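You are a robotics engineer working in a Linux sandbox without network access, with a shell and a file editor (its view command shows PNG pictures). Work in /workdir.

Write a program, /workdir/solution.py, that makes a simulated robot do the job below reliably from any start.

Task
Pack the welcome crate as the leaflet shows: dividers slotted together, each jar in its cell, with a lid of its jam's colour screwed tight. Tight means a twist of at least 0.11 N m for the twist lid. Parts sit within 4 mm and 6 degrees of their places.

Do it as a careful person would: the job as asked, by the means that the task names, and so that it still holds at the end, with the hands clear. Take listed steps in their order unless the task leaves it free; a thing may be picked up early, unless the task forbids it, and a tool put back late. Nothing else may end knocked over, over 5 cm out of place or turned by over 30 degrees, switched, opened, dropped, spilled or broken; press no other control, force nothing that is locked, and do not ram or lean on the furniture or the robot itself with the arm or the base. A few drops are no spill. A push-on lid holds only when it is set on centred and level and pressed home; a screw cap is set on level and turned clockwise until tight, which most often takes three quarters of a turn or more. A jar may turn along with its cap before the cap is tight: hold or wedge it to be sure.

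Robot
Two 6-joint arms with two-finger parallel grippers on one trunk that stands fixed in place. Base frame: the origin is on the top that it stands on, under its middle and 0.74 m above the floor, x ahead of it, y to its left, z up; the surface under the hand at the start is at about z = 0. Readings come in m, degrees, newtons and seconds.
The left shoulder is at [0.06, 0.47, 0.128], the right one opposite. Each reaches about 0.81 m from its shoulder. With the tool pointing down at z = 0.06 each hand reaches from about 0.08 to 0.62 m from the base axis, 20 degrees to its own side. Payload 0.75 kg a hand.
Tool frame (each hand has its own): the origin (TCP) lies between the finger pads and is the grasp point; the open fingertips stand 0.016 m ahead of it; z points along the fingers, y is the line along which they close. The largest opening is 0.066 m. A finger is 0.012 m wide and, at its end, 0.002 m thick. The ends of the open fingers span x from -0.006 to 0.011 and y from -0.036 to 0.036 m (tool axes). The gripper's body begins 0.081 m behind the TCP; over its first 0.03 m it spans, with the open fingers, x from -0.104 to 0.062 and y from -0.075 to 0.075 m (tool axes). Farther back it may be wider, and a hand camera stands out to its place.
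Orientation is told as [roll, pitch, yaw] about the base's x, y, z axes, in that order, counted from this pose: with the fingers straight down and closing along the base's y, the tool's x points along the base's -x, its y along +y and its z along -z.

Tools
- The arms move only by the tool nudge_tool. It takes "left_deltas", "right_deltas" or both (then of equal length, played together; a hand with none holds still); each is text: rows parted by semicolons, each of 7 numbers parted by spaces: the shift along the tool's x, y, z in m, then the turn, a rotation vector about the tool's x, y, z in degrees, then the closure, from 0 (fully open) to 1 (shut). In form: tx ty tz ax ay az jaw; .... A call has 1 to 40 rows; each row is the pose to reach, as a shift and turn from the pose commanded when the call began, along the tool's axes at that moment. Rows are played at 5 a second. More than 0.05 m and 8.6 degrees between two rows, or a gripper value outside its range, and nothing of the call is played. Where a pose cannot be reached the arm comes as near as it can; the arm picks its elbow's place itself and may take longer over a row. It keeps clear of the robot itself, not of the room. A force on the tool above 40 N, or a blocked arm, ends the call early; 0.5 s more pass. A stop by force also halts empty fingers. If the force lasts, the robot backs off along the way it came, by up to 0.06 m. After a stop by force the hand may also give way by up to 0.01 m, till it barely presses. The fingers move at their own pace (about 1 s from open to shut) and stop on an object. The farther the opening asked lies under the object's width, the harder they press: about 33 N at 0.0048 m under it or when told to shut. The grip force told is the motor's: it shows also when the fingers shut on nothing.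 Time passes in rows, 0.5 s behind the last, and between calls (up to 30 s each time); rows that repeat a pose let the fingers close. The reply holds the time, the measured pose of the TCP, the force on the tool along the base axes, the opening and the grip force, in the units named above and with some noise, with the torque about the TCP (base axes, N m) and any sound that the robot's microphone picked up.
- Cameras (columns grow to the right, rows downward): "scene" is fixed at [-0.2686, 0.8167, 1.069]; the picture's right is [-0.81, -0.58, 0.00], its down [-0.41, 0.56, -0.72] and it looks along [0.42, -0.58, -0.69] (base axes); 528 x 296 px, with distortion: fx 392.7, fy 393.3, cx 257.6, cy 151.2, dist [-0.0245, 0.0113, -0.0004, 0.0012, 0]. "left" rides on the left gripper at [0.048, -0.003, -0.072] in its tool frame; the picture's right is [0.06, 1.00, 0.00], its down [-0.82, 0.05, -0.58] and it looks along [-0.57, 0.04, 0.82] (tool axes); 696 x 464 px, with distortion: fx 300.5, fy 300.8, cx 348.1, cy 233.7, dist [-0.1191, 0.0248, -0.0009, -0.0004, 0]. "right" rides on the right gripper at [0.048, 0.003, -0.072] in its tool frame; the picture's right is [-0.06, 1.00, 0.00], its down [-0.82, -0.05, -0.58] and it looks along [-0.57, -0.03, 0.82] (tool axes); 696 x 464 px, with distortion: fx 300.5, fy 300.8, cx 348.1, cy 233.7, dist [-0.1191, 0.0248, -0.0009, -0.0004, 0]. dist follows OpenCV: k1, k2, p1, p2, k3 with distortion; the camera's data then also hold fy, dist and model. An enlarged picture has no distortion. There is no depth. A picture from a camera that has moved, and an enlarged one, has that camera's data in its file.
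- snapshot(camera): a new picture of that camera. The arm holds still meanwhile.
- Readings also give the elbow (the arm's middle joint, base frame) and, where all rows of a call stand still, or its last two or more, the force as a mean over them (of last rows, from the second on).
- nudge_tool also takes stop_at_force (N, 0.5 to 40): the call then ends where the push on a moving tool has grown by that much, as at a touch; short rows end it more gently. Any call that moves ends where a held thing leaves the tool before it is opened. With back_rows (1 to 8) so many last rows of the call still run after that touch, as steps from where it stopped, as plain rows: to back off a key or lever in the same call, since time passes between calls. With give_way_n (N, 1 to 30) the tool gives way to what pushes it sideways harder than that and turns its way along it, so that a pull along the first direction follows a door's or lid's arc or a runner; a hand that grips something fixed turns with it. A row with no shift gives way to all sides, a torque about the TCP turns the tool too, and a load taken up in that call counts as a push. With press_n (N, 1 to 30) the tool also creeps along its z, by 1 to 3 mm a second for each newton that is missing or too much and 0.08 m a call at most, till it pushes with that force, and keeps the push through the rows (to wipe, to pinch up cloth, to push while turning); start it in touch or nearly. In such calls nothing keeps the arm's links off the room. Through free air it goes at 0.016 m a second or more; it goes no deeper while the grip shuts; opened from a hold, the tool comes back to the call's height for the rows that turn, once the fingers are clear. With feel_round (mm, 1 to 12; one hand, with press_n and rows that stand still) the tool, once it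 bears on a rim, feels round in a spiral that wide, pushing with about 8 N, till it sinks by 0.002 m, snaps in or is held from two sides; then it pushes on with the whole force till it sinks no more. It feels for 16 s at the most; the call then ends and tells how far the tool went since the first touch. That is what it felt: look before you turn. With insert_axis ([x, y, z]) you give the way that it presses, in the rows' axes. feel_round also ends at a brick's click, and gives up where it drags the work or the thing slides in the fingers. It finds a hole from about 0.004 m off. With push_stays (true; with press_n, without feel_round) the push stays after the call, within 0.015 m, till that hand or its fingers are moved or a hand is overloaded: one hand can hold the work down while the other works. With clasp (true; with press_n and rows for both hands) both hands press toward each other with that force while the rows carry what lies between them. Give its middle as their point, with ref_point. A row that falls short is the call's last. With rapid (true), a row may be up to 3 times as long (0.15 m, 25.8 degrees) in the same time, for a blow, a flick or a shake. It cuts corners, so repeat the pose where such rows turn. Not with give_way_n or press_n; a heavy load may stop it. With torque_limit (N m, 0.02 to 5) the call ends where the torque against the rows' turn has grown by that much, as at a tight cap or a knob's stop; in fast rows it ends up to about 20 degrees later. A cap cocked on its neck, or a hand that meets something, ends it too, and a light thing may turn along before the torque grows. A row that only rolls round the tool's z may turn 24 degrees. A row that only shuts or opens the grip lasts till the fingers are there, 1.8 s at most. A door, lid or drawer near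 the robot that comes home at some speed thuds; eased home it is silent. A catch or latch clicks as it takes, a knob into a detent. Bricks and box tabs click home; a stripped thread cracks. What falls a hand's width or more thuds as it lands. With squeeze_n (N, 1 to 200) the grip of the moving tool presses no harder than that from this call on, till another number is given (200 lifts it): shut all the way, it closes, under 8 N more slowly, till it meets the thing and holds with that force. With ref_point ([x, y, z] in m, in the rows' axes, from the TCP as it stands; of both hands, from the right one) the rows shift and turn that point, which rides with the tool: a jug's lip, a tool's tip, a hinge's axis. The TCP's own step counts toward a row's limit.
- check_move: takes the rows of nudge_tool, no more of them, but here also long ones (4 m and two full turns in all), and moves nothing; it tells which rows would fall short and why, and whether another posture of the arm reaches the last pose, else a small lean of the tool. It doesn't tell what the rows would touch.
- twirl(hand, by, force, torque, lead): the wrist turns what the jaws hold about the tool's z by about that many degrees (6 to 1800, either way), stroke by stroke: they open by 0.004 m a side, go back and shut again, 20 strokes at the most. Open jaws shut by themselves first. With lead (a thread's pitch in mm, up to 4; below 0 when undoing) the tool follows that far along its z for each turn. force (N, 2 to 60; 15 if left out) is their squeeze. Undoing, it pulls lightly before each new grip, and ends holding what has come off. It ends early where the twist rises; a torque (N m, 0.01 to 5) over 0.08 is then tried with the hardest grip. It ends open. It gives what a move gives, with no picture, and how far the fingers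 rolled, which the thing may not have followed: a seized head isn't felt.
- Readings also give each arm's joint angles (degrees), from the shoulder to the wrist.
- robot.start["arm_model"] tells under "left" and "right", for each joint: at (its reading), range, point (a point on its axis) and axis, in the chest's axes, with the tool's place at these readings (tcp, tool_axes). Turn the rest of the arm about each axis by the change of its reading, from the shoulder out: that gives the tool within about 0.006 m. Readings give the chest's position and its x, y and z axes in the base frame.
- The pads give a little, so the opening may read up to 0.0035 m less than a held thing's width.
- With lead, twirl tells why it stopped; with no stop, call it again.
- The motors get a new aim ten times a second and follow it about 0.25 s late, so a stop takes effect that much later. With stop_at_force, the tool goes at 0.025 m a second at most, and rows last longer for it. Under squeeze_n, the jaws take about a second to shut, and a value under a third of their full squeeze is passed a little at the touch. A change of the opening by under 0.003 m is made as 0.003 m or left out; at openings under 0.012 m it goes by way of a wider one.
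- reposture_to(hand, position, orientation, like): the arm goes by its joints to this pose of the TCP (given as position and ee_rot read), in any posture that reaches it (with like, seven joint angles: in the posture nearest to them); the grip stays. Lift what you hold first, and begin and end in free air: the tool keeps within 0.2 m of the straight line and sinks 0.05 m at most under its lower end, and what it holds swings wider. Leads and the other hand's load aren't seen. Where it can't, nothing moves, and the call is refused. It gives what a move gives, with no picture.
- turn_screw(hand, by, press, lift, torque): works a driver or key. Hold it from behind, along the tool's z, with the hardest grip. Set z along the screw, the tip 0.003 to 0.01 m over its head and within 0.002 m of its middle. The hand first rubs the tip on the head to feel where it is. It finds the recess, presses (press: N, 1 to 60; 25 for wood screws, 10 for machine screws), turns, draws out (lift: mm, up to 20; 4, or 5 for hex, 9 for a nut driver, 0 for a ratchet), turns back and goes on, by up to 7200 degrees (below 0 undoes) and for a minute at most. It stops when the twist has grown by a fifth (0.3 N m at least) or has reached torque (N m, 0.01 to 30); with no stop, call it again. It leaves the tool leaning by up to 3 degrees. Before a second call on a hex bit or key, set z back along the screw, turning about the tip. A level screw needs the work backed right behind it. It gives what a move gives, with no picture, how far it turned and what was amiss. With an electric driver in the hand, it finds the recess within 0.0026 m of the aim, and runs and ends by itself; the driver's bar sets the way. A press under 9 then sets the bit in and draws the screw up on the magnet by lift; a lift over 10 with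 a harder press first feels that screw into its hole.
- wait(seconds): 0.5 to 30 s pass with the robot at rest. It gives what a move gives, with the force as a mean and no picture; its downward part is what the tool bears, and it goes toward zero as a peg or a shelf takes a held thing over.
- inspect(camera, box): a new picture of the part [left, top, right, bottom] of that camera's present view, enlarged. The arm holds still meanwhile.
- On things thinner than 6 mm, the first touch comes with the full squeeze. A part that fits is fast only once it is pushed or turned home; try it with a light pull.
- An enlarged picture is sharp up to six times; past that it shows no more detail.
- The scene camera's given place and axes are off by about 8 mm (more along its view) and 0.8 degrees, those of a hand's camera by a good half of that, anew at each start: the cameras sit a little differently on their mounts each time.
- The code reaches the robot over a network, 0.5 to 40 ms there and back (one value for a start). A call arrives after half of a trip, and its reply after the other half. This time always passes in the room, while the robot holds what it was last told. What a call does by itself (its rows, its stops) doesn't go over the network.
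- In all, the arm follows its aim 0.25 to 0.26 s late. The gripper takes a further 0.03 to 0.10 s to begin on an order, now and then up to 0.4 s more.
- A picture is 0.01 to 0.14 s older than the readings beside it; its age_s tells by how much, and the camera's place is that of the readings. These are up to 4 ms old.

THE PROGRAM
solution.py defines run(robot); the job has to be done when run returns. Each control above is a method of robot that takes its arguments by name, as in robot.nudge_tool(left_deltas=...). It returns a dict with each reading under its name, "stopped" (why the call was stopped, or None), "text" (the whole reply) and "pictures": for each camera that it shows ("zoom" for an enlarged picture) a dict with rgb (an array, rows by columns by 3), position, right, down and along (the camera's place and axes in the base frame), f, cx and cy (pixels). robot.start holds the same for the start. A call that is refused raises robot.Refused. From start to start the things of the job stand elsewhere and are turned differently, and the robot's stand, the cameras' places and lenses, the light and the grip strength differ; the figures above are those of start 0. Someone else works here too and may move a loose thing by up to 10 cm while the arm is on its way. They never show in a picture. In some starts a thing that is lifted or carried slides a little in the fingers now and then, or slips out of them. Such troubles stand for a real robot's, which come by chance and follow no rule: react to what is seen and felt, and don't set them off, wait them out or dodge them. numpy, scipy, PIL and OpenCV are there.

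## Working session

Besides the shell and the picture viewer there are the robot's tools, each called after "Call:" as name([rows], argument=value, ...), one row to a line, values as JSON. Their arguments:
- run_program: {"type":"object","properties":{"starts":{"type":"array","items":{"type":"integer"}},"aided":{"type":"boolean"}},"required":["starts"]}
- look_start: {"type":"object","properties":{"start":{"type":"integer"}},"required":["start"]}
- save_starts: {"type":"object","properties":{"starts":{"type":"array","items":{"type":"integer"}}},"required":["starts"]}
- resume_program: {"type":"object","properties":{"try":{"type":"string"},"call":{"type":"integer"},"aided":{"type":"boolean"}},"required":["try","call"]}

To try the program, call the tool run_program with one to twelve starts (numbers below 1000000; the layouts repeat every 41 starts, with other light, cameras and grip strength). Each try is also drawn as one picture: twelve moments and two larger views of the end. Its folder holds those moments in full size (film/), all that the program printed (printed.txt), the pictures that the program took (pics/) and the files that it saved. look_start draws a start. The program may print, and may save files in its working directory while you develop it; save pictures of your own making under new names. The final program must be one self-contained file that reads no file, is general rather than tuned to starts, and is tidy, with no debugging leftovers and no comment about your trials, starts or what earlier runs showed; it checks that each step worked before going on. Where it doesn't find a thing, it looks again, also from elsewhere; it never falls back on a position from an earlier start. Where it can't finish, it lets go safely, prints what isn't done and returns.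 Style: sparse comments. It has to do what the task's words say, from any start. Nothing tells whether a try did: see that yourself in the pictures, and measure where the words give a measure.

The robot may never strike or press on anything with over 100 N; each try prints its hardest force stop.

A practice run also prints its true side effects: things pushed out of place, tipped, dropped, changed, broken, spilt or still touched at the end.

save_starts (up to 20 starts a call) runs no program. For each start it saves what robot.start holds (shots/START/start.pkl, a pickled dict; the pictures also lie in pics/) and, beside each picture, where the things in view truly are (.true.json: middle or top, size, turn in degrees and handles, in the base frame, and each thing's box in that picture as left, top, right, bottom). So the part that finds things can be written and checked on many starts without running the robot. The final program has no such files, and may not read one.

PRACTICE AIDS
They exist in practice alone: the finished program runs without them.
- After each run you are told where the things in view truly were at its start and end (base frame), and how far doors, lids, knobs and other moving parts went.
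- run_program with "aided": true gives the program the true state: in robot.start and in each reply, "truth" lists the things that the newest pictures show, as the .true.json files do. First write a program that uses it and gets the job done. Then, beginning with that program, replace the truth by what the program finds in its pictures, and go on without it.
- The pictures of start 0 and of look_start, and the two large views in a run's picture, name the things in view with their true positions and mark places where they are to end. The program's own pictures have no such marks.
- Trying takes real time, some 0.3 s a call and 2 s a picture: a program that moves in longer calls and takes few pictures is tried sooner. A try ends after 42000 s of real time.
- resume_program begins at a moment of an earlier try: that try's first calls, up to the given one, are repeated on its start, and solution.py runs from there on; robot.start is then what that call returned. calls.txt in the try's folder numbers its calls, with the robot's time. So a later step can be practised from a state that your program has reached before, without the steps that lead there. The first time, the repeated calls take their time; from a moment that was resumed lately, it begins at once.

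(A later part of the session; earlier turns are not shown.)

```bash
cd /workdir && cat src/50_world* src/55_room* src/60_worker*
```

```text
# ---------------------------------------------------------------- the table's things

class Thing:
    """Something that stands on the table, with the sightings of it at this place."""

    def __init__(self, shape, T):
        self.shape, self.pose, self.sightings = shape, flat(*T[:2, 3], yaw_of(T)), []
        self.kind, self.colour = shape.kind, shape.colour
        self.anchor, self.missed = None, 0

    @property
    def place(self):
        return self.pose[:3, 3]

    def like(self, T):
        """A sighted pose, set level and turned to this thing's side of its symmetry."""
        return flat(*T[:2, 3], yaw_of(self.pose) - self.miss(T)[5])

    def miss(self, T):
        """The twist from a sighted pose to this thing's, as far as its symmetry lets one tell."""
        extra = yaw_of(T) - yaw_of(self.pose)
        extra -= wrap(extra, self.shape.period) if self.shape.period else 0
        return difference(self.pose @ flat(0, 0, extra), T)


class World:
    """Keeps the things' places and the arms' calibrations in agreement with all sightings."""

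    def __init__(self, arms):
        self.arms, self.things, self.former, self.fingers = arms, [], [], []
        self.slopes = {}

    def of(self, kind, colour=None):
        return [t for t in self.things if t.kind == kind and colour in (None, t.colour)]

    def add(self, sighting, gate):
        near = [t for t in self.of(sighting.shape.kind, sighting.shape.colour)
                if norm(t.miss(sighting.pose) * [1, 1, 0, 0, 0, 0.1]) < gate]
        if not near:
            before = [t for t in self.former if t.shape is sighting.shape and t.shape.period]
            near = [Thing(sighting.shape, before[-1].like(sighting.pose) if before else sighting.pose)]
            self.things += near
        thing = min(near, key=lambda t: apart(t.pose, sighting.pose))
        thing.sightings.append(sighting)
        return thing

    def drop_doubles(self):
        """There is one crate and one rack: keep the ones that were seen best."""
        for kind in ("crate", "rack"):
            for thing in sorted(self.of(kind), key=lambda t: -sum(s.agrees ** 4 for s in t.sightings))[1:]:
                self.things.remove(thing)

    def retire(self, thing):
        """The thing has left its place; what was seen of it still calibrates the arms."""
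        self.things.remove(thing)
        self.former.append(thing)

    def move(self, thing, T):
        self.former.append(copy(thing))
        thing.pose, thing.anchor, thing.sightings = T, T, []

    def adjust(self, rounds=2):
        things = [t for t in self.things + self.former if t.sightings]
        size = len(CALIBRATION_SPREAD)
        block = {arm: np.arange(size) + k * size for k, arm in enumerate(self.arms)}
        slopes = self.slopes
        for number in range(rounds):
            prior = np.r_[np.tile(CALIBRATION_SPREAD, len(self.arms)), np.ones(3 * len(things))] ** -2.0
            normal = np.diag(prior)
            pull = prior * np.r_[np.concatenate([a.calibration for a in self.arms]), np.zeros(3 * len(things))]
            softness = 4.0 * 3 ** (rounds - 1 - number)

            def include(sighting, miss, J, columns):
                rest = sighting.gain @ miss + sighting.rest
                sighting.error = norm(rest)
                weight = 1 / (1 + rest @ rest / softness ** 2)
                J = sighting.gain @ J
                normal[np.ix_(columns, columns)] += weight * J.T @ J
                pull[columns] += weight * J.T @ rest

            def carried(slope, lever):
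                return -np.r_[slope[:3] + np.cross(slope[3:].T, lever).T, slope[3:]]

            cameras = {}
            for k, thing in enumerate(things):
                own = len(self.arms) * size + 3 * k + np.arange(3)
                if thing.anchor is not None:
                    weight = NEARBY[[0, 1, 5]] ** -2
                    normal[own, own] += weight
                    pull[own] += weight * thing.miss(thing.anchor)[[0, 1, 5]]
                for s in thing.sightings:
                    key = s.arm, s.q.tobytes()
                    if key not in cameras:
                        cameras[key] = s.arm.camera_at(s.q)
                    if key not in slopes:
                        slopes[key] = s.arm.camera_slope(s.q)
                    T = cameras[key] @ s.relative
                    J = np.c_[carried(slopes[key], T[:3, 3] - cameras[key][:3, 3]),
                              np.eye(6)[:, [0, 1, 5]] * [1, 1, thing.shape.period > 0]]
                    include(s, thing.miss(T), J, np.r_[block[s.arm], own])
            for s in self.fingers:
                camera = s.arm.camera_on_hand()
                T = camera @ s.relative
                include(s, difference(np.eye(4), T), carried(np.eye(6), T[:3, 3] - camera[:3, 3]),
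                        block[s.arm][MOUNT])
            step = -np.linalg.solve(normal, pull)
            for arm in self.arms:
                arm.calibration = arm.calibration + step[block[arm]]
            for thing, (x, y, yaw) in zip(things, step[len(self.arms) * size:].reshape(-1, 3)):
                thing.pose = nudged(thing.pose, np.array([x, y, 0, 0, 0, yaw]))

    def see_fingers(self, arm, views):
        """Place the camera on the hand by the fingers, which stay dark in all pictures."""
        view = View(dict(views[0].picture, rgb=np.max([v.rgb for v in views], 0)))
        view.arm, view.q, view.camera = arm, None, arm.camera_on_hand()
        spread = np.array([5 * MM] * 3 + [0.5 * DEG] * 3)
        tries = [Sighting(view, Fingers(), np.eye(4), spread, 5 * MM, start=pose(np.array([x, y, 0]) * MM))
                 for x, y in product((-6, 0, 6), repeat=2)]
        best = max(tries, key=lambda s: s.agrees)
        if best.agrees > 0.7:
            self.fingers.append(best)
        return best.agrees > 0.7


# ---------------------------------------------------------------- free space

CELL = 5 * MM
GRID = np.stack([*np.mgrid[-0.2:0.95:CELL, -0.8:0.8:CELL], np.zeros((230, 320))], -1)
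LEAFLET_HALF, LEAFLET_HEIGHT, LEAFLET_SLOPE = np.array([0.097, 0.21]), 0.265, 26 * DEG
WELL_SEEN = 0.48, 50 * DEG
POLE_RADIUS, PLATE_RADIUS, BASE_RADIUS = 0.05, 0.1, 0.06


def hand_points(opening):
    """Points that cover the fingers, the camera and the body, in the tool frame."""
    sections = finger_sections(opening)
    sections = np.concatenate([sections, (sections[:, 1:] + sections[:, :-1]) / 2], 1)
    middles = (sections[:, :, :2] + sections[:, :, 2:]) / 2
    blocks = (((26, -24, -95), (70, 24, -58)), ((-104, -32, -135), (62, 32, -83)),
              ((-30, -75, -125), (30, 75, -81)), ((-45, -45, -230), (45, 45, -135)))
    return np.concatenate([sections.reshape(-1, 3), middles.reshape(-1, 3)] + [
        np.r_[corners(low, high), box_edges(low, high, 25)[0]] * MM for low, high in blocks])


def outside(excess):
    """Signed distance from how far a point lies beyond each pair of faces."""
    return norm(np.maximum(excess, 0)) + np.minimum(excess.max(-1), 0)


def from_cylinder(points, centre, radius, height):
    return outside(np.stack([norm(points[..., :2] - centre[:2]) - radius, points[..., 2] - height], -1))


def from_block(points, T, half, height):
    return outside(np.abs(apply(inverse(T), points)) - np.r_[half, height])


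def from_thing(points, thing):
    if thing.kind == "crate":
        gaps = [from_cylinder(points, apply(thing.pose, (*cell, 0)), JAR_RADIUS, FLOOR + JAR_HEIGHT + 4 * MM)
                for cell in thing.shape.jars]
        return np.min(gaps + [from_block(points, thing.pose, CRATE_HALF, CRATE_HEIGHT)], 0)
    if thing.kind == "rack":
        gaps = [from_block(points, thing.pose @ flat(0, slot * RACK_PITCH), (length / 2, THICK / 2), CRATE_HEIGHT)
                for slot, length in thing.shape.holds.items()]
        return np.min(gaps + [from_block(points, thing.pose, (0.042, 0.057), RACK_TOP)], 0)
    if thing.kind == "jar":
        return np.minimum(from_cylinder(points, thing.place, JAR_RADIUS, 0.052),
                          from_cylinder(points, thing.place, LID_RADIUS, JAR_HEIGHT + 3 * MM))
    return from_cylinder(points, thing.place, LID_RADIUS, LID_HEIGHT)


def quarter_seen_from(view, spots):
    return (view.eye[0] > spots[..., 0]) + 2 * (view.eye[1] > spots[..., 1])


class Room:
    """Where the table is bare, and how near points come to what stands on it."""

    def __init__(self, world):
        self.world, self.leaflet = world, None
        self.bare, self.coloured = np.zeros((2, *GRID.shape[:2]), np.float32)
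        self.unseen = np.ones((*GRID.shape[:2], 4))

    def take_in(self, view):
        """Jam may glare from one side, so a look counts most for the quarter that it came from."""
        pixels, above = view.pixels(GRID), view.pixels(GRID + EZ * 0.015)
        shown = (view.at(view.clear, pixels) > 0) & in_range(view, GRID, 0.75, 68 * DEG)
        self.bare = np.maximum(self.bare, view.likeness("table", pixels) * shown)
        self.coloured = np.max([self.coloured] + [view.likeness(jam, above) * shown for jam in JAMS], 0)
        shown &= in_range(view, GRID, *WELL_SEEN)
        self.unseen[shown] *= 0.6 - 0.4 * np.eye(4)[quarter_seen_from(view, GRID[shown])]

    def forget(self, place, radius, urgency):
        near = norm(GRID[..., :2] - place[:2]) < radius
        self.bare[near], self.coloured[near], self.unseen[near] = 0, 0, urgency

    def vacate(self, place, radius=0.04):
        self.bare[norm(GRID[..., :2] - place[:2]) < radius] = 1

    def worth_a_look(self):
        """For each spot in reach and each quarter, how much reason there is to search it from there."""
        stretch = np.min([norm(GRID - arm.shoulder * [1, 1, 0]) for arm in self.world.arms], 0)
        free = (stretch < 0.77) & (GRID[..., 0] > 0) & (self.gaps(GRID + EZ * 5 * MM) > 0.012)
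        promise = cv2.blur(1 - self.bare, (5, 5)) ** 2 * (0.03 + cv2.blur(self.coloured, (5, 5)))
        return self.unseen * (free * promise)[..., None]

    def find_leaflet(self):
        """The leaflet stands ahead and faces the robot; its foot is a wide notch in the bare table."""
        ahead = (GRID[..., 0] > 0.35) & (np.abs(GRID[..., 1]) < 0.5)
        x, y = np.mgrid[-52:53, -52:53] * CELL
        best = 0.0
        for yaw in np.arange(-30, 31, 1.5) * DEG:
            local = np.stack([x, y], -1) @ rz(yaw)[:2, :2]
            depth = (np.abs(local) - LEAFLET_HALF).max(-1)
            front = (local[..., 0] < 0.02) * 1.0
            inner, outer = (front * (depth * side > 0) * (depth * side < 0.02) for side in (-1, 1))
            score = ahead * (cv2.filter2D(1 - self.bare, -1, inner / inner.sum(), borderType=cv2.BORDER_CONSTANT)
                             * cv2.filter2D(self.bare, -1, outer / outer.sum(), borderType=cv2.BORDER_CONSTANT))
            if score.max() > best:
                best, T = score.max(), flat(*GRID.reshape(-1, 3)[score.argmax(), :2], yaw)
        self.leaflet_score = best  #D
        self.leaflet = T if best > 0.55 else None

    def from_robot(self, points):
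        gaps = [from_cylinder(points, np.zeros(2), POLE_RADIUS, 1.0)]
        for arm in self.world.arms:
            gaps += [from_cylinder(points, arm.shoulder, PLATE_RADIUS, 0.02),
                     from_cylinder(points, arm.shoulder, BASE_RADIUS, 0.17)]
        return np.min(gaps, 0)

    def from_leaflet(self, points):
        if self.leaflet is None:
            return 0.54 + points[..., 2] / 2 - points[..., 0]
        x, y, z = np.moveaxis(apply(inverse(self.leaflet), points), -1, 0)
        face = z * np.sin(LEAFLET_SLOPE) - (x + LEAFLET_HALF[0]) * np.cos(LEAFLET_SLOPE)
        wedge = outside(np.stack([face, np.abs(y) - LEAFLET_HALF[1], z - LEAFLET_HEIGHT], -1))
        return np.minimum(wedge, LEAFLET_HALF[0] + 0.03 - x) - 8 * MM

    def gaps(self, points, ignore=()):
        """Each point's distance from everything but the table, true up to a hand's breadth."""
        low, high = (pick(points.reshape(-1, 3), 0)[:2] for pick in (np.min, np.max))
        near = [t for t in self.world.things if t not in ignore
                and norm(np.clip(t.place[:2], low, high) - t.place[:2]) < t.shape.size + 0.08]
        return np.min([self.from_robot(points), self.from_leaflet(points)]
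                      + [from_thing(points, t) for t in near], 0)


# ---------------------------------------------------------------- moving and looking

TRAVEL_HEIGHT, OVERVIEW_HEIGHT = 0.175, 0.2
# Postures of the right arm, mirrored for the left: heading, reach, roll, lean, height.
PARK = (10, .28, 0, 0, .26)
SURVEY = ((10, .25, -110, 0, .28), (20, .33, -45, 12, .3), (45, .36, 0, 8, .3), (60, .36, 35, 0, .26),
          (45, .38, 80, 0, .3), (45, .3, 150, 0, .3))
SEARCH = list(product(range(-45, 91, 15), (.24, .36, .48), range(-150, 151, 50), (0, 18), (.25,)))


def posture(arm, heading, reach, roll, lean, height):
    place = arm.shoulder * [1, 1, 0] + rz(arm.side * heading * DEG) @ [reach, 0, height]
    return pose(place, hand_down(arm.side * (heading + roll) * DEG, lean * DEG))


def within_reach(arm, T):
    """T, drawn toward the shoulder as far as it takes to reach it."""
    inward = -rz(arm.heading(T[:3, 3]))[:, 0]
    for step in np.arange(0, 0.25, 0.003):
        if arm.slack(backed(T, HAND)[:3, 3] + inward * step) > 2 * MM:
            return shifted(T, inward * step)
    return T


def rising(arm, T, height):
    return [within_reach(arm, P) for P in line(T, raised(T, max(height, 0)), 0.02)]


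def shows_gone(view, thing):
    spots = apply(thing.pose, ring(0.012, thing.shape.level, 12)[0])
    return view.shows(spots, view.clear).all() and view.likeness("table", view.pixels(spots)).min() > 0.8


class Worker:
    """Moves one hand at a time over the table and keeps track of what its camera sees."""

    def __init__(self, robot):
        self.link = Link(robot)
        self.arms = [Arm(self.link, name) for name in ("left", "right")]
        self.world = World(self.arms)
        self.room = Room(self.world)
        self.contents, self.stock = Crate(), Rack()
        self.parked = set()
        self.sample_view = {arm: View(robot.start["pictures"][arm.name], arm) for arm in self.arms}

    @property
    def crate(self):
        return self.only("crate")

    def only(self, kind):
        if not self.world.of(kind):
            raise Trouble(f"the {kind} is not in sight")
        return self.world.of(kind)[0]

    def shapes(self):
        shapes = [self.contents] + [kind(jam) for kind in (Jar, Lid) for jam in JAMS]
        return shapes + [self.stock] * bool(self.stock.holds)

    def gap(self, poses, points, ignore=()):
        return self.room.gaps(np.concatenate([apply(T, points) for T in poses]), ignore).min()

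    def route(self, arm, goal):
        """A way to goal: up, across clear of everything, and down."""
        start = arm.hand
        if apart(start, goal) < 0.012 and norm(difference(goal, start)[3:]) < 8 * DEG:
            return line(start, goal)
        up, down = (rising(arm, T, TRAVEL_HEIGHT - T[2, 3]) for T in (start, goal))
        first, last = up[-1], down[-1]
        points = np.r_[hand_points(arm.width), arm.carried]

        def inner(T):
            place = arm.shoulder * [1, 1, 0] + rz(arm.heading(T[:3, 3])) @ [0.3, 0, 0.22]
            return pose(place, T[:3, :3] if arm.held_width else hand_down(yaw_and_swing(T[:3, :3])[0]))

        needed = min(0.025, self.gap([first, last], points) - 2 * MM)
        for stops in ([first, last], [first, inner(first), last], [first, inner(last), last],
                      [first, inner(first), inner(last), last]):
            across = [within_reach(arm, T) for a, b in zip(stops, stops[1:]) for T in arm.arc(a, b)]
            if min(map(arm.margin, across)) > -DEG and self.gap(across, points) > needed:
                break
        return up + across + down[-2::-1] + [goal]

    def swing(self, arm):
        """The lean that the hand has to keep for its load to stay upright."""
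        return turn(yaw_and_swing(arm.hand[:3, :3])[1]) if arm.held_width else np.eye(3)

    def free_arms(self):
        return [arm for arm in self.arms if not arm.held_width]

    def make_way_for(self, arm):
        for other in self.arms:
            if other is not arm:
                self.park(other)

    def travel(self, arm, goal):
        self.make_way_for(arm)
        self.parked.discard(arm)
        self.go(arm, goal)

    def go(self, arm, goal):
        for _ in range(3):
            if arm.adrift:
                arm.follow(rising(arm, arm.hand, 0.16 - arm.hand[2, 3]))
                arm.resync()
            if arm.follow(self.route(arm, goal)) and norm(difference(goal, arm.hand)[:3]) < 0.012:
                return
            arm.adrift = True
        raise Trouble(f"the {arm.name} arm could not get to {np.round(goal[:3, 3], 2)}")

    def park(self, arm):
        if arm not in self.parked:
            T = posture(arm, *PARK)
            self.go(arm, pose(T[:3, 3], rz(yaw_of(T @ pose(R=DOWN))) @ self.swing(arm) @ DOWN))
            arm.resync()
            self.parked.add(arm)

    def picture(self, arm):
        """A picture taken with the arm at rest."""
        for _ in range(4):
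            before = arm.hand
            self.link.call("wait", seconds=0.5)
            if norm(difference(arm.hand, before) * [1, 1, 1, .2, .2, .2]) < 0.5 * MM:
                break
        return View(self.link.call("snapshot", camera=arm.name)["pictures"][arm.name], arm)

    def survey(self):
        views = []
        for arm in self.arms:
            arm.resync()
            self.park(arm)
        for arm in self.arms:
            for entry in SURVEY:
                self.travel(arm, posture(arm, *entry))
                views.append(self.picture(arm))
            if not self.world.see_fingers(arm, views[-len(SURVEY):]):
                print(f"The {arm.name} camera shows its fingers badly.")
        self.world.adjust()
        for gate, rounds in ((0.065, 5), (0.025, 4)):
            self.world.things, self.world.slopes = [], {}
            for view in views:
                view.refresh()
                for sighting in sight_all(view, self.shapes()):
                    self.world.add(sighting, gate)
            self.world.adjust(rounds)
        self.world.drop_doubles()
        for view in views:
            view.refresh()
            self.room.take_in(view)
        self.room.find_leaflet()
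        note("leaflet", self.room.leaflet_score, self.room.leaflet is not None and self.room.leaflet[:2, 3], [a.calibration[TILT] / DEG for a in self.arms])  #D

    def search(self, satisfied):
        """Look where the table is least known, until satisfied."""
        for number in range(24):
            if satisfied():
                return
            if number == 12:
                self.room.forget(np.zeros(2), np.inf, 1)
            worth = cv2.blur(self.room.worth_a_look(), (3, 3))[::3, ::3]
            wanted = worth.max(-1) > worth.max() / 1000
            spots, worth = GRID[::3, ::3][wanted] + EZ * 0.02, worth[wanted]
            options = []
            for arm, entry in product(self.free_arms(), SEARCH) if len(spots) else ():
                T = posture(arm, *entry)
                if arm.margin(T) > 3 * DEG:
                    view = self.sample_view[arm].moved_to(T)
                    shown = view.shows(spots) & in_range(view, spots, *WELL_SEEN)
                    options.append((worth[shown, quarter_seen_from(view, spots[shown])].sum(), arm, T))
            for _, arm, T in sorted(options, key=lambda option: -option[0]):
                if self.gap([T], hand_points(OPEN)) > 0.04:
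                    arm.jaw = 0.0
                    self.travel(arm, T)
                    self.notice(self.picture(arm))
                    note("search", arm.name, T[:3, 3], _)  #D
                    break

    def notice(self, view):
        """Take in the jars and lids that the picture shows, and forget those that are gone."""
        self.room.take_in(view)
        shapes = [shape for shape in self.shapes() if not (shape.period and self.world.of(shape.kind))]
        for sighting in sight_all(view, shapes):
            place = sighting.pose[:3, 3]
            if (view.shows([place + EZ * sighting.shape.level], view.clear)[0]
                    and self.room.from_leaflet(place) > -0.01
                    and all(from_thing(place, crate) > 0 for crate in self.world.of("crate"))):
                self.world.add(sighting, 0.015)
        for thing in self.world.of("jar") + self.world.of("lid"):
            if in_range(view, thing.place, *WELL_SEEN) and shows_gone(view, thing):
                self.lose(thing)
        self.world.drop_doubles()
        self.world.adjust(1)

    def lose(self, thing):
        note("LOST", thing.kind, thing.colour, thing.place)  #D
        self.world.retire(thing)
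        self.room.forget(thing.place, 0.15, 30)

    def unhidden(self, view, thing):
        """The part of the picture in which nothing known stands before the thing."""
        mask = view.clear.copy()
        jars = [t.pose for t in self.world.of("jar") if t is not thing]
        if thing.kind == "crate":
            jars += [thing.pose @ flat(*cell, 0, FLOOR) for cell in self.contents.jars]
        for T in jars if thing.shape.period else ():
            outline = apply(T, np.r_[ring(0.029, 0.04, 16)[0], ring(0.029, 0.07, 16)[0]])
            if ((outline - view.eye) @ view.camera[:3, 2]).min() > 0.02:
                view.fill(mask, outline, 0)
        return mask

    def measure(self, view, thing, guess=None):
        """Where the picture shows a known thing, or None."""
        guess = thing.pose if guess is None else guess
        clear = self.unhidden(view, thing)
        sighting = Sighting(view, thing.shape, guess, NEARBY, 9 * MM, clear=clear)
        if sighting.agrees < 0.65:
            note("poor fit", thing.kind, sighting.agrees, sighting.seen)  #D
            others = [t for t in self.world.of(thing.kind) if t is not thing]
            found = [s.pose for s in sight(view, thing.shape) if apart(s.pose, guess) < 0.14
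                     and all(apart(s.pose, t.pose) > 0.02 for t in others)]
            if not found:
                return None
            guess = thing.like(min(found, key=lambda T: apart(T, guess)))
            sighting = Sighting(view, thing.shape, guess, NEARBY, 4 * MM, clear=clear)
            if sighting.agrees < 0.65:
                return None
        miss = thing.miss(sighting.pose)
        note("measure", thing.kind, "%.2f %.2f" % (sighting.agrees, sighting.seen), miss[:3] * 1e3, miss[5] / DEG, "doubt", sighting.doubt[[0, 1, 5]] * [1e3, 1e3, 57])  #D
        if norm(miss[:2]) > 5 * MM or abs(miss[5]) > 2 * DEG:
            self.world.move(thing, thing.like(sighting.pose))
        thing.sightings.append(sighting)
        self.world.adjust(1)
        view.refresh()
        return thing.like(view.camera @ sighting.relative)

    def overview_poses(self, arm, thing):
        """Poses that put a whole end or side of the thing at the top of the picture, best first."""
        options = []
        for quarter in range(4):
            yaw = yaw_of(thing.pose) + quarter * np.pi / 2
            R = rz(yaw) @ self.swing(arm) @ DOWN
            edge = thing.place - rz(yaw)[:, 0] * thing.shape.high[quarter % 2] + EZ * thing.shape.level
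            spot = edge - R @ [0.042, 0, 0]
            wanted = pose(spot + R[:, 2] * (OVERVIEW_HEIGHT - spot[2]) / R[2, 2], R)
            T = within_reach(arm, wanted)
            if arm.margin(T) > 0 and self.gap([T], np.r_[hand_points(arm.width), arm.carried]) > 0.02:
                options.append((apart(T, wanted) * 25 + abs(arm.joints_for(T)[5]) / 2 - quarter % 2, T))
        return [T for _, T in sorted(options, key=lambda option: option[0])]

    def overview(self, arm, thing, choice=0):
        """Look at the whole thing from above: the picture and where it shows the thing."""
        for _ in range(2):
            before, poses = thing.pose, self.overview_poses(arm, thing)
            for T in (poses[choice:] + poses[:choice])[:3]:
                self.travel(arm, T)
                view = self.picture(arm)
                found = self.measure(view, thing)
                if found is not None:
                    break
            else:
                self.lose(thing)
                raise Trouble(f"the {thing.kind} is no longer where it was")
            if apart(found, before) < 0.03:
                break
        return view, found
```

```bash
cd /workdir && cat src/65_plan* src/80_packer*
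```

```text
# ---------------------------------------------------------------- choosing grasps and places

CELLS = {jam: [(column * PITCH, side * PITCH / 2) for side in (1, -1)] for column, jam in zip((-1, 0, 1), JAMS)}
DIVIDER_PLACES = ((LONG, flat(0, 0, 0, FLOOR)), (SHORT, flat(-PITCH / 2, 0, np.pi / 2, FLOOR)),
                  (SHORT, flat(PITCH / 2, 0, np.pi / 2, FLOOR)))
PINCH = 12 * MM
YAWS = np.arange(0, 360, 15) * DEG
RELAY_COST, DRAG_COST = 9, 14


class Grasp:
    """A way to take a thing: the arm, and its hand's pose in the thing's frame."""

    def __init__(self, arm, point, yaw, lean, opening, pad=2 * MM):
        R = hand_down(yaw, lean * DEG)
        self.arm, self.point, self.lean, self.opening = arm, point, lean, opening
        self.local = pose(point - R @ [pad, 0, PINCH], R)
        self.cost, self.shape, self.cell, self.knocks = abs(lean) / 5, None, None, 0


def in_slot(slot):
    return flat(0, slot * RACK_PITCH, 0, RACK_FLOOR)


def bulk(shape):
    """Points that cover a thing, in its own frame."""
    if shape.period:
        return np.r_[corners(shape.low, shape.high), box_edges(shape.low, shape.high, 0.012)[0]]
    return np.r_[ring(JAR_RADIUS, 0, 16)[0], ring(JAR_RADIUS, shape.high[2], 16)[0]]


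def wrist_over(point, height):
    return np.asarray(point) * [1, 1, 0] + EZ * (height + HAND)


def strain(slack):
    """The cost of working with so little of the arm's reach to spare."""
    return 1000 * (slack < 4 * MM) + 3 * np.clip(1 - slack / 0.04, 0, 1)


class Planner(Worker):
    """Chooses among the ways to take, carry and set down things."""

    def __init__(self, robot):
        super().__init__(robot)
        self.hold, self.tried = None, []

    def rate(self, arm, T, points, ignore, rise):
        """The cost of having the hand at T and rising from there; inf if it cannot."""
        margin = min(arm.margin(T), arm.margin(raised(T, rise)))
        if margin < DEG or apply(T, points)[:, 2].min() < -0.5 * MM:
            return np.inf
        gap = self.gap([T, raised(T, 0.03), backed(T, 0.04)], points, ignore)
        if gap < 1.5 * MM:
            return np.inf
        repeats = sum(apart(T, P) < 0.02 and norm(difference(T, P)[3:]) < 40 * DEG for P in self.tried)
        return (max(12 - gap / MM, 0) + max(2 - margin / (10 * DEG), 0) + abs(arm.joints_for(T)[5]) / 2
                + 4 * repeats)

    def allowed(self, arm, poses):
        """Near the robot's own body, ask it whether the hand may go through these poses."""
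        points = np.concatenate([apply(T, hand_points(OPEN)) for T in poses])
        if self.room.from_robot(points).min() > 0.05:
            return True
        self.make_way_for(arm)
        return arm.may_follow(self.route(arm, poses[0]) + poses)

    def rated(self, grasps, T, thing, rise):
        for grasp in grasps:
            grasp.cost += self.rate(grasp.arm, T @ grasp.local, hand_points(grasp.opening), [thing], rise)
        return sorted((g for g in grasps if np.isfinite(g.cost)), key=lambda g: g.cost)

    def divider_grasps(self, slot):
        rack, grasps = self.only("rack"), []
        for arm, yaw, lean, side in product(self.free_arms(), (0, np.pi), (0, 10, -10, 20, -20), (1, -1)):
            for along in (0, 0.048) if self.stock.holds[slot] == LONG else (0.029 if lean else 0.022,):
                grasps.append(Grasp(arm, np.array([side * along, 0, 0.018 + abs(lean) * 0.12 * MM]), yaw, lean, 0.026))
                grasps[-1].cost += along * 80
        return self.rated(grasps, rack.pose @ in_slot(slot), rack, 0.045)

    def round_grasps(self, thing):
        height, pad, leans = (0.0615, 2 * MM, 30) if thing.kind == "jar" else (0.0095, 0.5 * MM, 50)
        grasps = [Grasp(arm, EZ * height, yaw, lean, 0.062, pad)
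                  for arm, yaw, lean in product(self.free_arms(), YAWS, range(-leans, leans + 1, 10))]
        return self.rated(grasps, thing.pose, thing, 0.025)

    def placements(self, grasp, shape, T, ignore, rise):
        """The poses for a held thing at T that its symmetry allows, best first."""
        points = np.r_[hand_points(0.054 if not shape.period else 0.022), apply(inverse(grasp.local), bulk(shape))]
        poses = [T @ flat(0, 0, yaw) for yaw in ((0, np.pi) if shape.period else YAWS)]
        costs = [self.rate(grasp.arm, raised(P @ grasp.local, 3 * MM), points, ignore, rise) for P in poses]
        return [poses[k] for k in np.argsort(costs) if np.isfinite(costs[k])]

    def placement(self, grasp, shape, T, ignore, rise):
        for P in self.placements(grasp, shape, T, ignore, rise)[:6]:
            if self.allowed(grasp.arm, [raised(P @ grasp.local, rise), P @ grasp.local]):
                return P
        raise Trouble(f"the {grasp.arm.name} arm cannot get the {shape.kind} to its place")

    def free_rolls(self, arm, point):
        """The widest range of the wrist's roll that is clear with the hand upright at point."""
        rolls = np.arange(-156, 157, 12) * DEG
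        points = hand_points(0.054)
        free = [np.isfinite(self.rate(arm, T, points, self.world.of("crate"), 0.018))
                and self.room.from_robot(apply(T, points)).min() > 0.012
                for T in (rolled_to(arm, point, roll) for roll in rolls)]
        edges = np.flatnonzero(np.diff(np.r_[0, free, 0])).reshape(-1, 2)
        first, last = max(edges, key=lambda edge: edge[1] - edge[0], default=(0, 1))
        return rolls[first], rolls[last - 1]

    def goes_straight(self, grasp, shape, cell):
        """Whether a jar or lid taken this way can be brought to its cell without a new grip."""
        T = self.crate.pose @ flat(*cell, 0, FLOOR)
        if shape.kind == "jar":
            return bool(self.placements(grasp, shape, T, [self.crate], 0.05))
        return not grasp.lean and np.diff(self.free_rolls(grasp.arm, T[:3, 3] + EZ * 0.083))[0] > 60 * DEG

    def spare_place(self, grasp, shape, takers, ignore=(), crate_way=()):
        """A roomy spot of bare table for a held thing, from which one of the takers can have it."""
        spots = GRID[::2, ::2][cv2.blur(self.room.bare, (15, 15))[::2, ::2] > 0.7]
        room = np.min([self.room.gaps(spots + EZ * 0.01, ignore)]
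                      + [from_block(spots, T, CRATE_HALF + 0.01, 1) for T in crate_way], 0)
        body = np.minimum(self.room.from_robot(spots + EZ * 0.1), self.room.from_leaflet(spots + EZ * 0.1))
        spare = np.max([arm.slack(wrist_over(spots, shape.high[2] + 0.04)) for arm in takers], 0)
        own = grasp.arm.slack(wrist_over(spots, shape.high[2] + 0.04)) + abs(grasp.lean) * 3 * MM
        cost = (strain(spare) + strain(own) + np.maximum(0.075 - room, 0) * 200 + np.maximum(0.12 - body, 0) * 100
                + norm(spots - self.crate.place) * 5 + 1000 * (room < 0.042))
        for k in np.argsort(cost)[:40:4]:
            if cost[k] < 1000 and self.placements(grasp, shape, flat(*spots[k, :2]), ignore, 0.025):
                return flat(*spots[k, :2]), cost[k]
        return None, np.inf

    def takers(self, cell):
        wrist = wrist_over(apply(self.crate.pose, (*cell, 0)), 0.105)
        best = max(arm.slack(wrist) for arm in self.arms)
        return [arm for arm in self.arms if arm.slack(wrist) >= min(best, 0.015)]

    def plan_round(self, thing, cell):
        """The best grasp of a jar or lid, and whether it has to be handed on over the table."""
        detours, options = {}, []
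        for grasp in self.round_grasps(thing):
            key = grasp.arm, grasp.lean
            if key not in detours:
                detours[key] = 0 if cell is None or self.goes_straight(grasp, thing.shape, cell) else (
                    RELAY_COST + self.spare_place(grasp, thing.shape, self.takers(cell), [thing])[1])
            options.append((grasp.cost + detours[key], grasp, detours[key] > 0))
        for cost, grasp, relay in sorted(options, key=lambda option: option[0])[:30]:
            T = thing.pose @ grasp.local
            if np.isfinite(cost) and self.allowed(grasp.arm, [backed(T, 0.06), T]):
                return grasp, relay
        raise Trouble(f"no hand can get at the {thing.colour} {thing.kind}")

    def pairing_costs(self, crates, kind, jam):
        """For each way to share out these things to their cells, its cost at each pose of the crate."""
        cells = [cell for cell in CELLS[jam] if cell not in getattr(self.contents, kind + "s")]
        things = (self.world.of(kind, jam) + [None] * 2)[:max(len(cells), len(self.world.of(kind, jam)))]
        lean = 0.05 * (kind == "jar")

        def cost(thing, cell):
            wrists = wrist_over(crates[:, :3] @ (*cell, 0, 1), 0.11 + lean / 2)
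            return np.min([strain(arm.slack(wrists) + lean) + RELAY_COST * (
                thing is not None and arm.slack(wrist_over(thing.place, 0.05 + lean)) + lean < 0)
                for arm in self.arms], 0)

        return {pairs: sum((cost(*pair) for pair in pairs), np.zeros(len(crates)))
                for pairs in (tuple(zip(order, cells)) for order in permutations(things))}

    def staging_costs(self, crates):
        """What the rest of the job would cost with the crate at each of these poses."""
        total = 4 * np.clip(np.sin(np.arctan2(crates[:, 1, 0], crates[:, 0, 0])) * 4, 0, 1)
        for kind, jam in product(("jar", "lid"), JAMS):
            total = total + np.min(list(self.pairing_costs(crates, kind, jam).values()), 0)
        for cell in (cell for cells in CELLS.values() for cell in cells if cell not in self.contents.lids):
            from_pole = norm((crates[:, :2] @ (*cell, 0, 1)))
            total = total + 1000 * (from_pole < 0.14) + np.clip(0.19 - from_pole, 0, 1) * 400
        choices = [[self.hold]] if self.hold and self.hold.shape.kind == "divider" else []
        choices += [self.divider_grasps(slot) for slot in sorted(self.stock.holds, reverse=True)]
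        for grasps, (_, place) in zip(choices, DIVIDER_PLACES[len(self.contents.dividers):]):
            wrists = [(g, backed(raised(place @ flat(0, 0, yaw) @ g.local, 0.075), HAND)[:, 3])
                      for g in grasps for yaw in (0, np.pi)]
            if wrists:
                total = total + np.min([g.cost + strain(g.arm.slack(crates[:, :3] @ w)) for g, w in wrists], 0)
        return total

    def wall_grasps(self):
        walls = [((x, np.sign(y) * (CRATE_HALF[1] - WALL / 2)), 0, (x, y)) for x, y in sum(CELLS.values(), [])]
        walls += [((np.sign(x) * (CRATE_HALF[0] - WALL / 2), y), np.pi / 2, (x, y)) for _, _, (x, y) in walls if x]
        grasps = [Grasp(arm, np.r_[point, 0.028], yaw + flip, lean, 0.03)
                  for arm, (point, yaw, cell), flip, lean in product(self.free_arms(), walls, (0, np.pi), (0, 15, -15))
                  if cell not in self.contents.jars]
        for grasp in grasps:
            grasp.cost += norm(grasp.local[:2, 3]) * 40
        return self.rated(grasps, self.crate.pose, self.crate, 0.03)

    def plan_drag(self):
        """A grasp, a better place to slide the crate to and the things in its way; None to leave it."""
        crate, loose = self.crate, self.world.of("jar") + self.world.of("lid")
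        shifts = np.array(list(product(*[np.arange(-0.2, 0.201, 0.01)] * 2, np.arange(-90, 91, 15) * DEG)))
        crates = np.array([flat(*crate.place[:2] + shift[:2], yaw_of(crate.pose) + shift[2]) for shift in shifts])
        blocking = np.zeros((len(loose), len(shifts)), bool)
        for (k, thing), share in product(enumerate(loose), np.linspace(1 / 8, 1, 8)):
            x, y = (thing.place[:2] - crate.place[:2] - share * shifts[:, :2]).T
            yaw = yaw_of(crate.pose) + share * shifts[:, 2]
            local = np.c_[x * np.cos(yaw) + y * np.sin(yaw), y * np.cos(yaw) - x * np.sin(yaw)]
            blocking[k] |= outside(np.abs(local) - CRATE_HALF) < JAR_RADIUS + 0.006 + 0.012 * share
        costs = self.staging_costs(np.r_[crates, [crate.pose]])
        costs = (costs[:-1] - costs[-1] + DRAG_COST + 40 * norm(shifts[:, :2]) + 3 * np.abs(shifts[:, 2])
                 + DRAG_COST * blocking.sum(0))
        outline = bulk(crate.shape)
        needed = min(0.02, self.gap([crate.pose], outline, [crate] + loose) - 3 * MM)
        grasps = self.wall_grasps()
        for k in np.argsort(costs)[:np.sum(costs < 0)]:
            if self.gap([crates[k]], outline, [crate] + loose) < needed:
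                continue
            way = line(crate.pose, crates[k], 0.008)
            if self.gap(way, outline, [crate] + loose) < needed / 2:
                continue
            blockers = [thing for thing, blocks in zip(loose, blocking[:, k]) if blocks]
            for grasp in grasps:
                hands = [T @ grasp.local for T in way]
                if (all(grasp.arm.margin(T) > 2 * DEG for T in [raised(hands[-1], 0.03)] + hands)
                        and self.gap(hands, hand_points(grasp.opening), [crate] + blockers) > 0.01
                        and self.allowed(grasp.arm, [crate.pose @ grasp.local] + hands)):
                    return grasp, crates[k], blockers
        return None


def rolled_to(arm, point, roll):
    """The upright hand at point, with about this roll of the wrist."""
    return pose(point, hand_down(arm.heading(point) - roll))


# ---------------------------------------------------------------- the job

ATTEMPTS = 10


class Packer(Handler):
    """Goes through the leaflet's steps, and takes up again any that did not work."""

    def __init__(self, robot):
        super().__init__(robot)
        self.staged_at, self.loose_lid, self.unchecked = None, None, None

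    def open_cells(self, kind, jam):
        return [cell for cell in CELLS[jam] if cell not in getattr(self.contents, kind + "s")]

    def missing(self):
        names = [kind for kind in ("crate", "rack")[:1 + bool(self.stock.holds)] if not self.world.of(kind)]
        held = self.hold and (self.hold.shape.kind, self.hold.shape.colour)
        for kind, jam in product(("jar", "lid"), JAMS):
            if len(self.world.of(kind, jam)) + (held == (kind, jam)) < len(self.open_cells(kind, jam)):
                names.append(f"{jam} {kind}")
        return names

    def take_stock(self):
        self.search(lambda: not self.missing())
        if self.missing():
            raise Trouble("not found: " + ", ".join(self.missing()))

    def stage_crate(self):
        """Slide the crate to where the arms can work in it, unless it stands well enough."""
        crate = self.crate
        if self.staged_at is not None and norm(difference(crate.pose, self.staged_at) * [1, 1, 0, 0, 0, .1]) < 0.03:
            return
        if not self.contents.jars:
            facings = np.array([crate.pose, crate.pose @ flat(0, 0, np.pi)])
            crate.pose = facings[self.staging_costs(facings).argmin()]
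        plan = self.plan_drag()
        note("stage", crate.place, yaw_of(crate.pose) / DEG, self.staging_costs(crate.pose[None]), plan and (plan[0].arm.name, plan[1][:2, 3], yaw_of(plan[1]) / DEG, len(plan[2])))  #D
        if plan:
            grasp, goal, blockers = plan
            if blockers and self.hold:
                return
            for thing in blockers:
                self.take(thing, self.plan_round(thing, None)[0])
                self.set_aside(self.arms, line(crate.pose, goal, 0.02))
            self.drag(grasp, goal)
        self.staged_at = crate.pose

    def pack_divider(self, place):
        if not self.hold:
            self.take_divider(place)
        self.unchecked = self.hold, self.insert_divider(place)
        self.contents.dividers.append(place)

    def fetch(self, kind, jam):
        """Get a jar or lid into a hand that can bring it to a cell; that cell."""
        for _ in range(4):
            if self.hold:
                shape = self.hold.shape
                wanted = (shape.kind, shape.colour) == (kind, jam)
                cells = sorted(self.open_cells(kind, jam), key=lambda cell: cell != self.hold.cell)
                if wanted and self.goes_straight(self.hold, shape, cells[0]):
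                    return cells[0]
                self.set_aside(self.takers(cells[0]) if wanted else self.arms)
            costs = self.pairing_costs(self.crate.pose[None], kind, jam)
            thing, cell = min(costs, key=lambda pairs: costs[pairs][0])[0]
            grasp = self.plan_round(thing, cell)[0]
            grasp.cell = cell
            self.take(thing, grasp)
        raise Trouble(f"no hand can bring the {jam} {kind} to its cell")

    def pack_jar(self, jam):
        cell = self.fetch("jar", jam)
        self.unchecked = self.hold, self.insert_jar(cell)
        self.contents.jars.append(cell)

    def pack_lid(self, jam):
        cell = self.fetch("lid", jam)
        grasp = self.hold
        self.loose_lid = grasp.arm, *self.screw_on(cell)
        self.unchecked = grasp, flat(*cell)
        self.contents.lids.append(cell)

    def tighten_lid(self):
        self.tighten(*self.loose_lid)
        self.loose_lid = None

    def check(self):
        """Look whether the part put in last sits in its place, and take it up again if not."""
        grasp, seat = self.unchecked
        grasp.arm.jaw = 0.0
        looks = (self.overview(grasp.arm, self.crate, choice) for choice in range(4))
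        sits = any(sits_at(view, grasp.shape, crate @ seat) for view, crate in looks)
        self.unchecked = None
        if not sits:
            getattr(self.contents, grasp.shape.kind + "s").pop()
            self.room.forget(self.crate.place, 0.3, 30)
            if grasp.shape.kind == "divider":
                grasp.knocks += 1
                self.lift(grasp, grasp.shape, self.grab(self.crate, grasp, "divider", seat), 0.075)
            raise Trouble(f"the {grasp.shape.kind} does not sit in its place")

    def steps(self):
        """What is left to do, in the leaflet's order."""
        steps = [("tightening the lid", self.tighten_lid)] * bool(self.loose_lid)
        steps += [("checking the last part", self.check)] * bool(self.unchecked)
        steps += [("long divider" if length == LONG else "short divider", self.pack_divider, place)
                  for length, place in DIVIDER_PLACES[len(self.contents.dividers):]]
        steps += [(f"{jam} jar", self.pack_jar, jam) for jam in JAMS for _ in self.open_cells("jar", jam)]
        return steps + [(f"{jam} lid", self.pack_lid, jam) for jam in JAMS for _ in self.open_cells("lid", jam)]

    def attempt(self, name, step, *arguments):
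        try:
            step(*arguments)
            return True
        except Trouble as trouble:
            print(f"{name}: {trouble}")
            note("TROUBLE", name, trouble)  #D
            if self.hold and not self.hold.arm.held_width:
                self.room.forget(self.hold.arm.hand[:3, 3], 0.2, 30)
                self.hold = None
            return False

    def advance(self, step, *arguments):
        self.take_stock()
        if not self.unchecked:
            self.stage_crate()
        step(*arguments)

    def pack(self):
        failures, left = 0, len(self.steps())
        while self.steps() and failures < ATTEMPTS:
            name, *step = self.steps()[0]
            note("=====", name, "t", self.link.last["clock"]); self.unchecked or checkpoint(self)  #D
            failures += not self.attempt(name, self.advance, *step)
            if len(self.steps()) < left:
                note("done", true_crate())  #D
                failures, left, self.tried = 0, len(self.steps()), []

    def finish(self):
        """Put down what is still held, and take the hands away."""
        for _ in range(5):
            if self.hold:
                self.attempt("putting down", self.set_aside, self.arms)
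        for arm in self.arms:
            self.attempt("parking", self.park, arm)


def run(robot):
    packer = Packer(robot)
    if any(packer.attempt("looking round", packer.survey) for _ in range(2)):
        packer.pack()
    packer.finish()
    undone = [name for name, *_ in packer.steps()]
    print("Not done: " + ", ".join(undone) if undone else "The crate is packed.")
```

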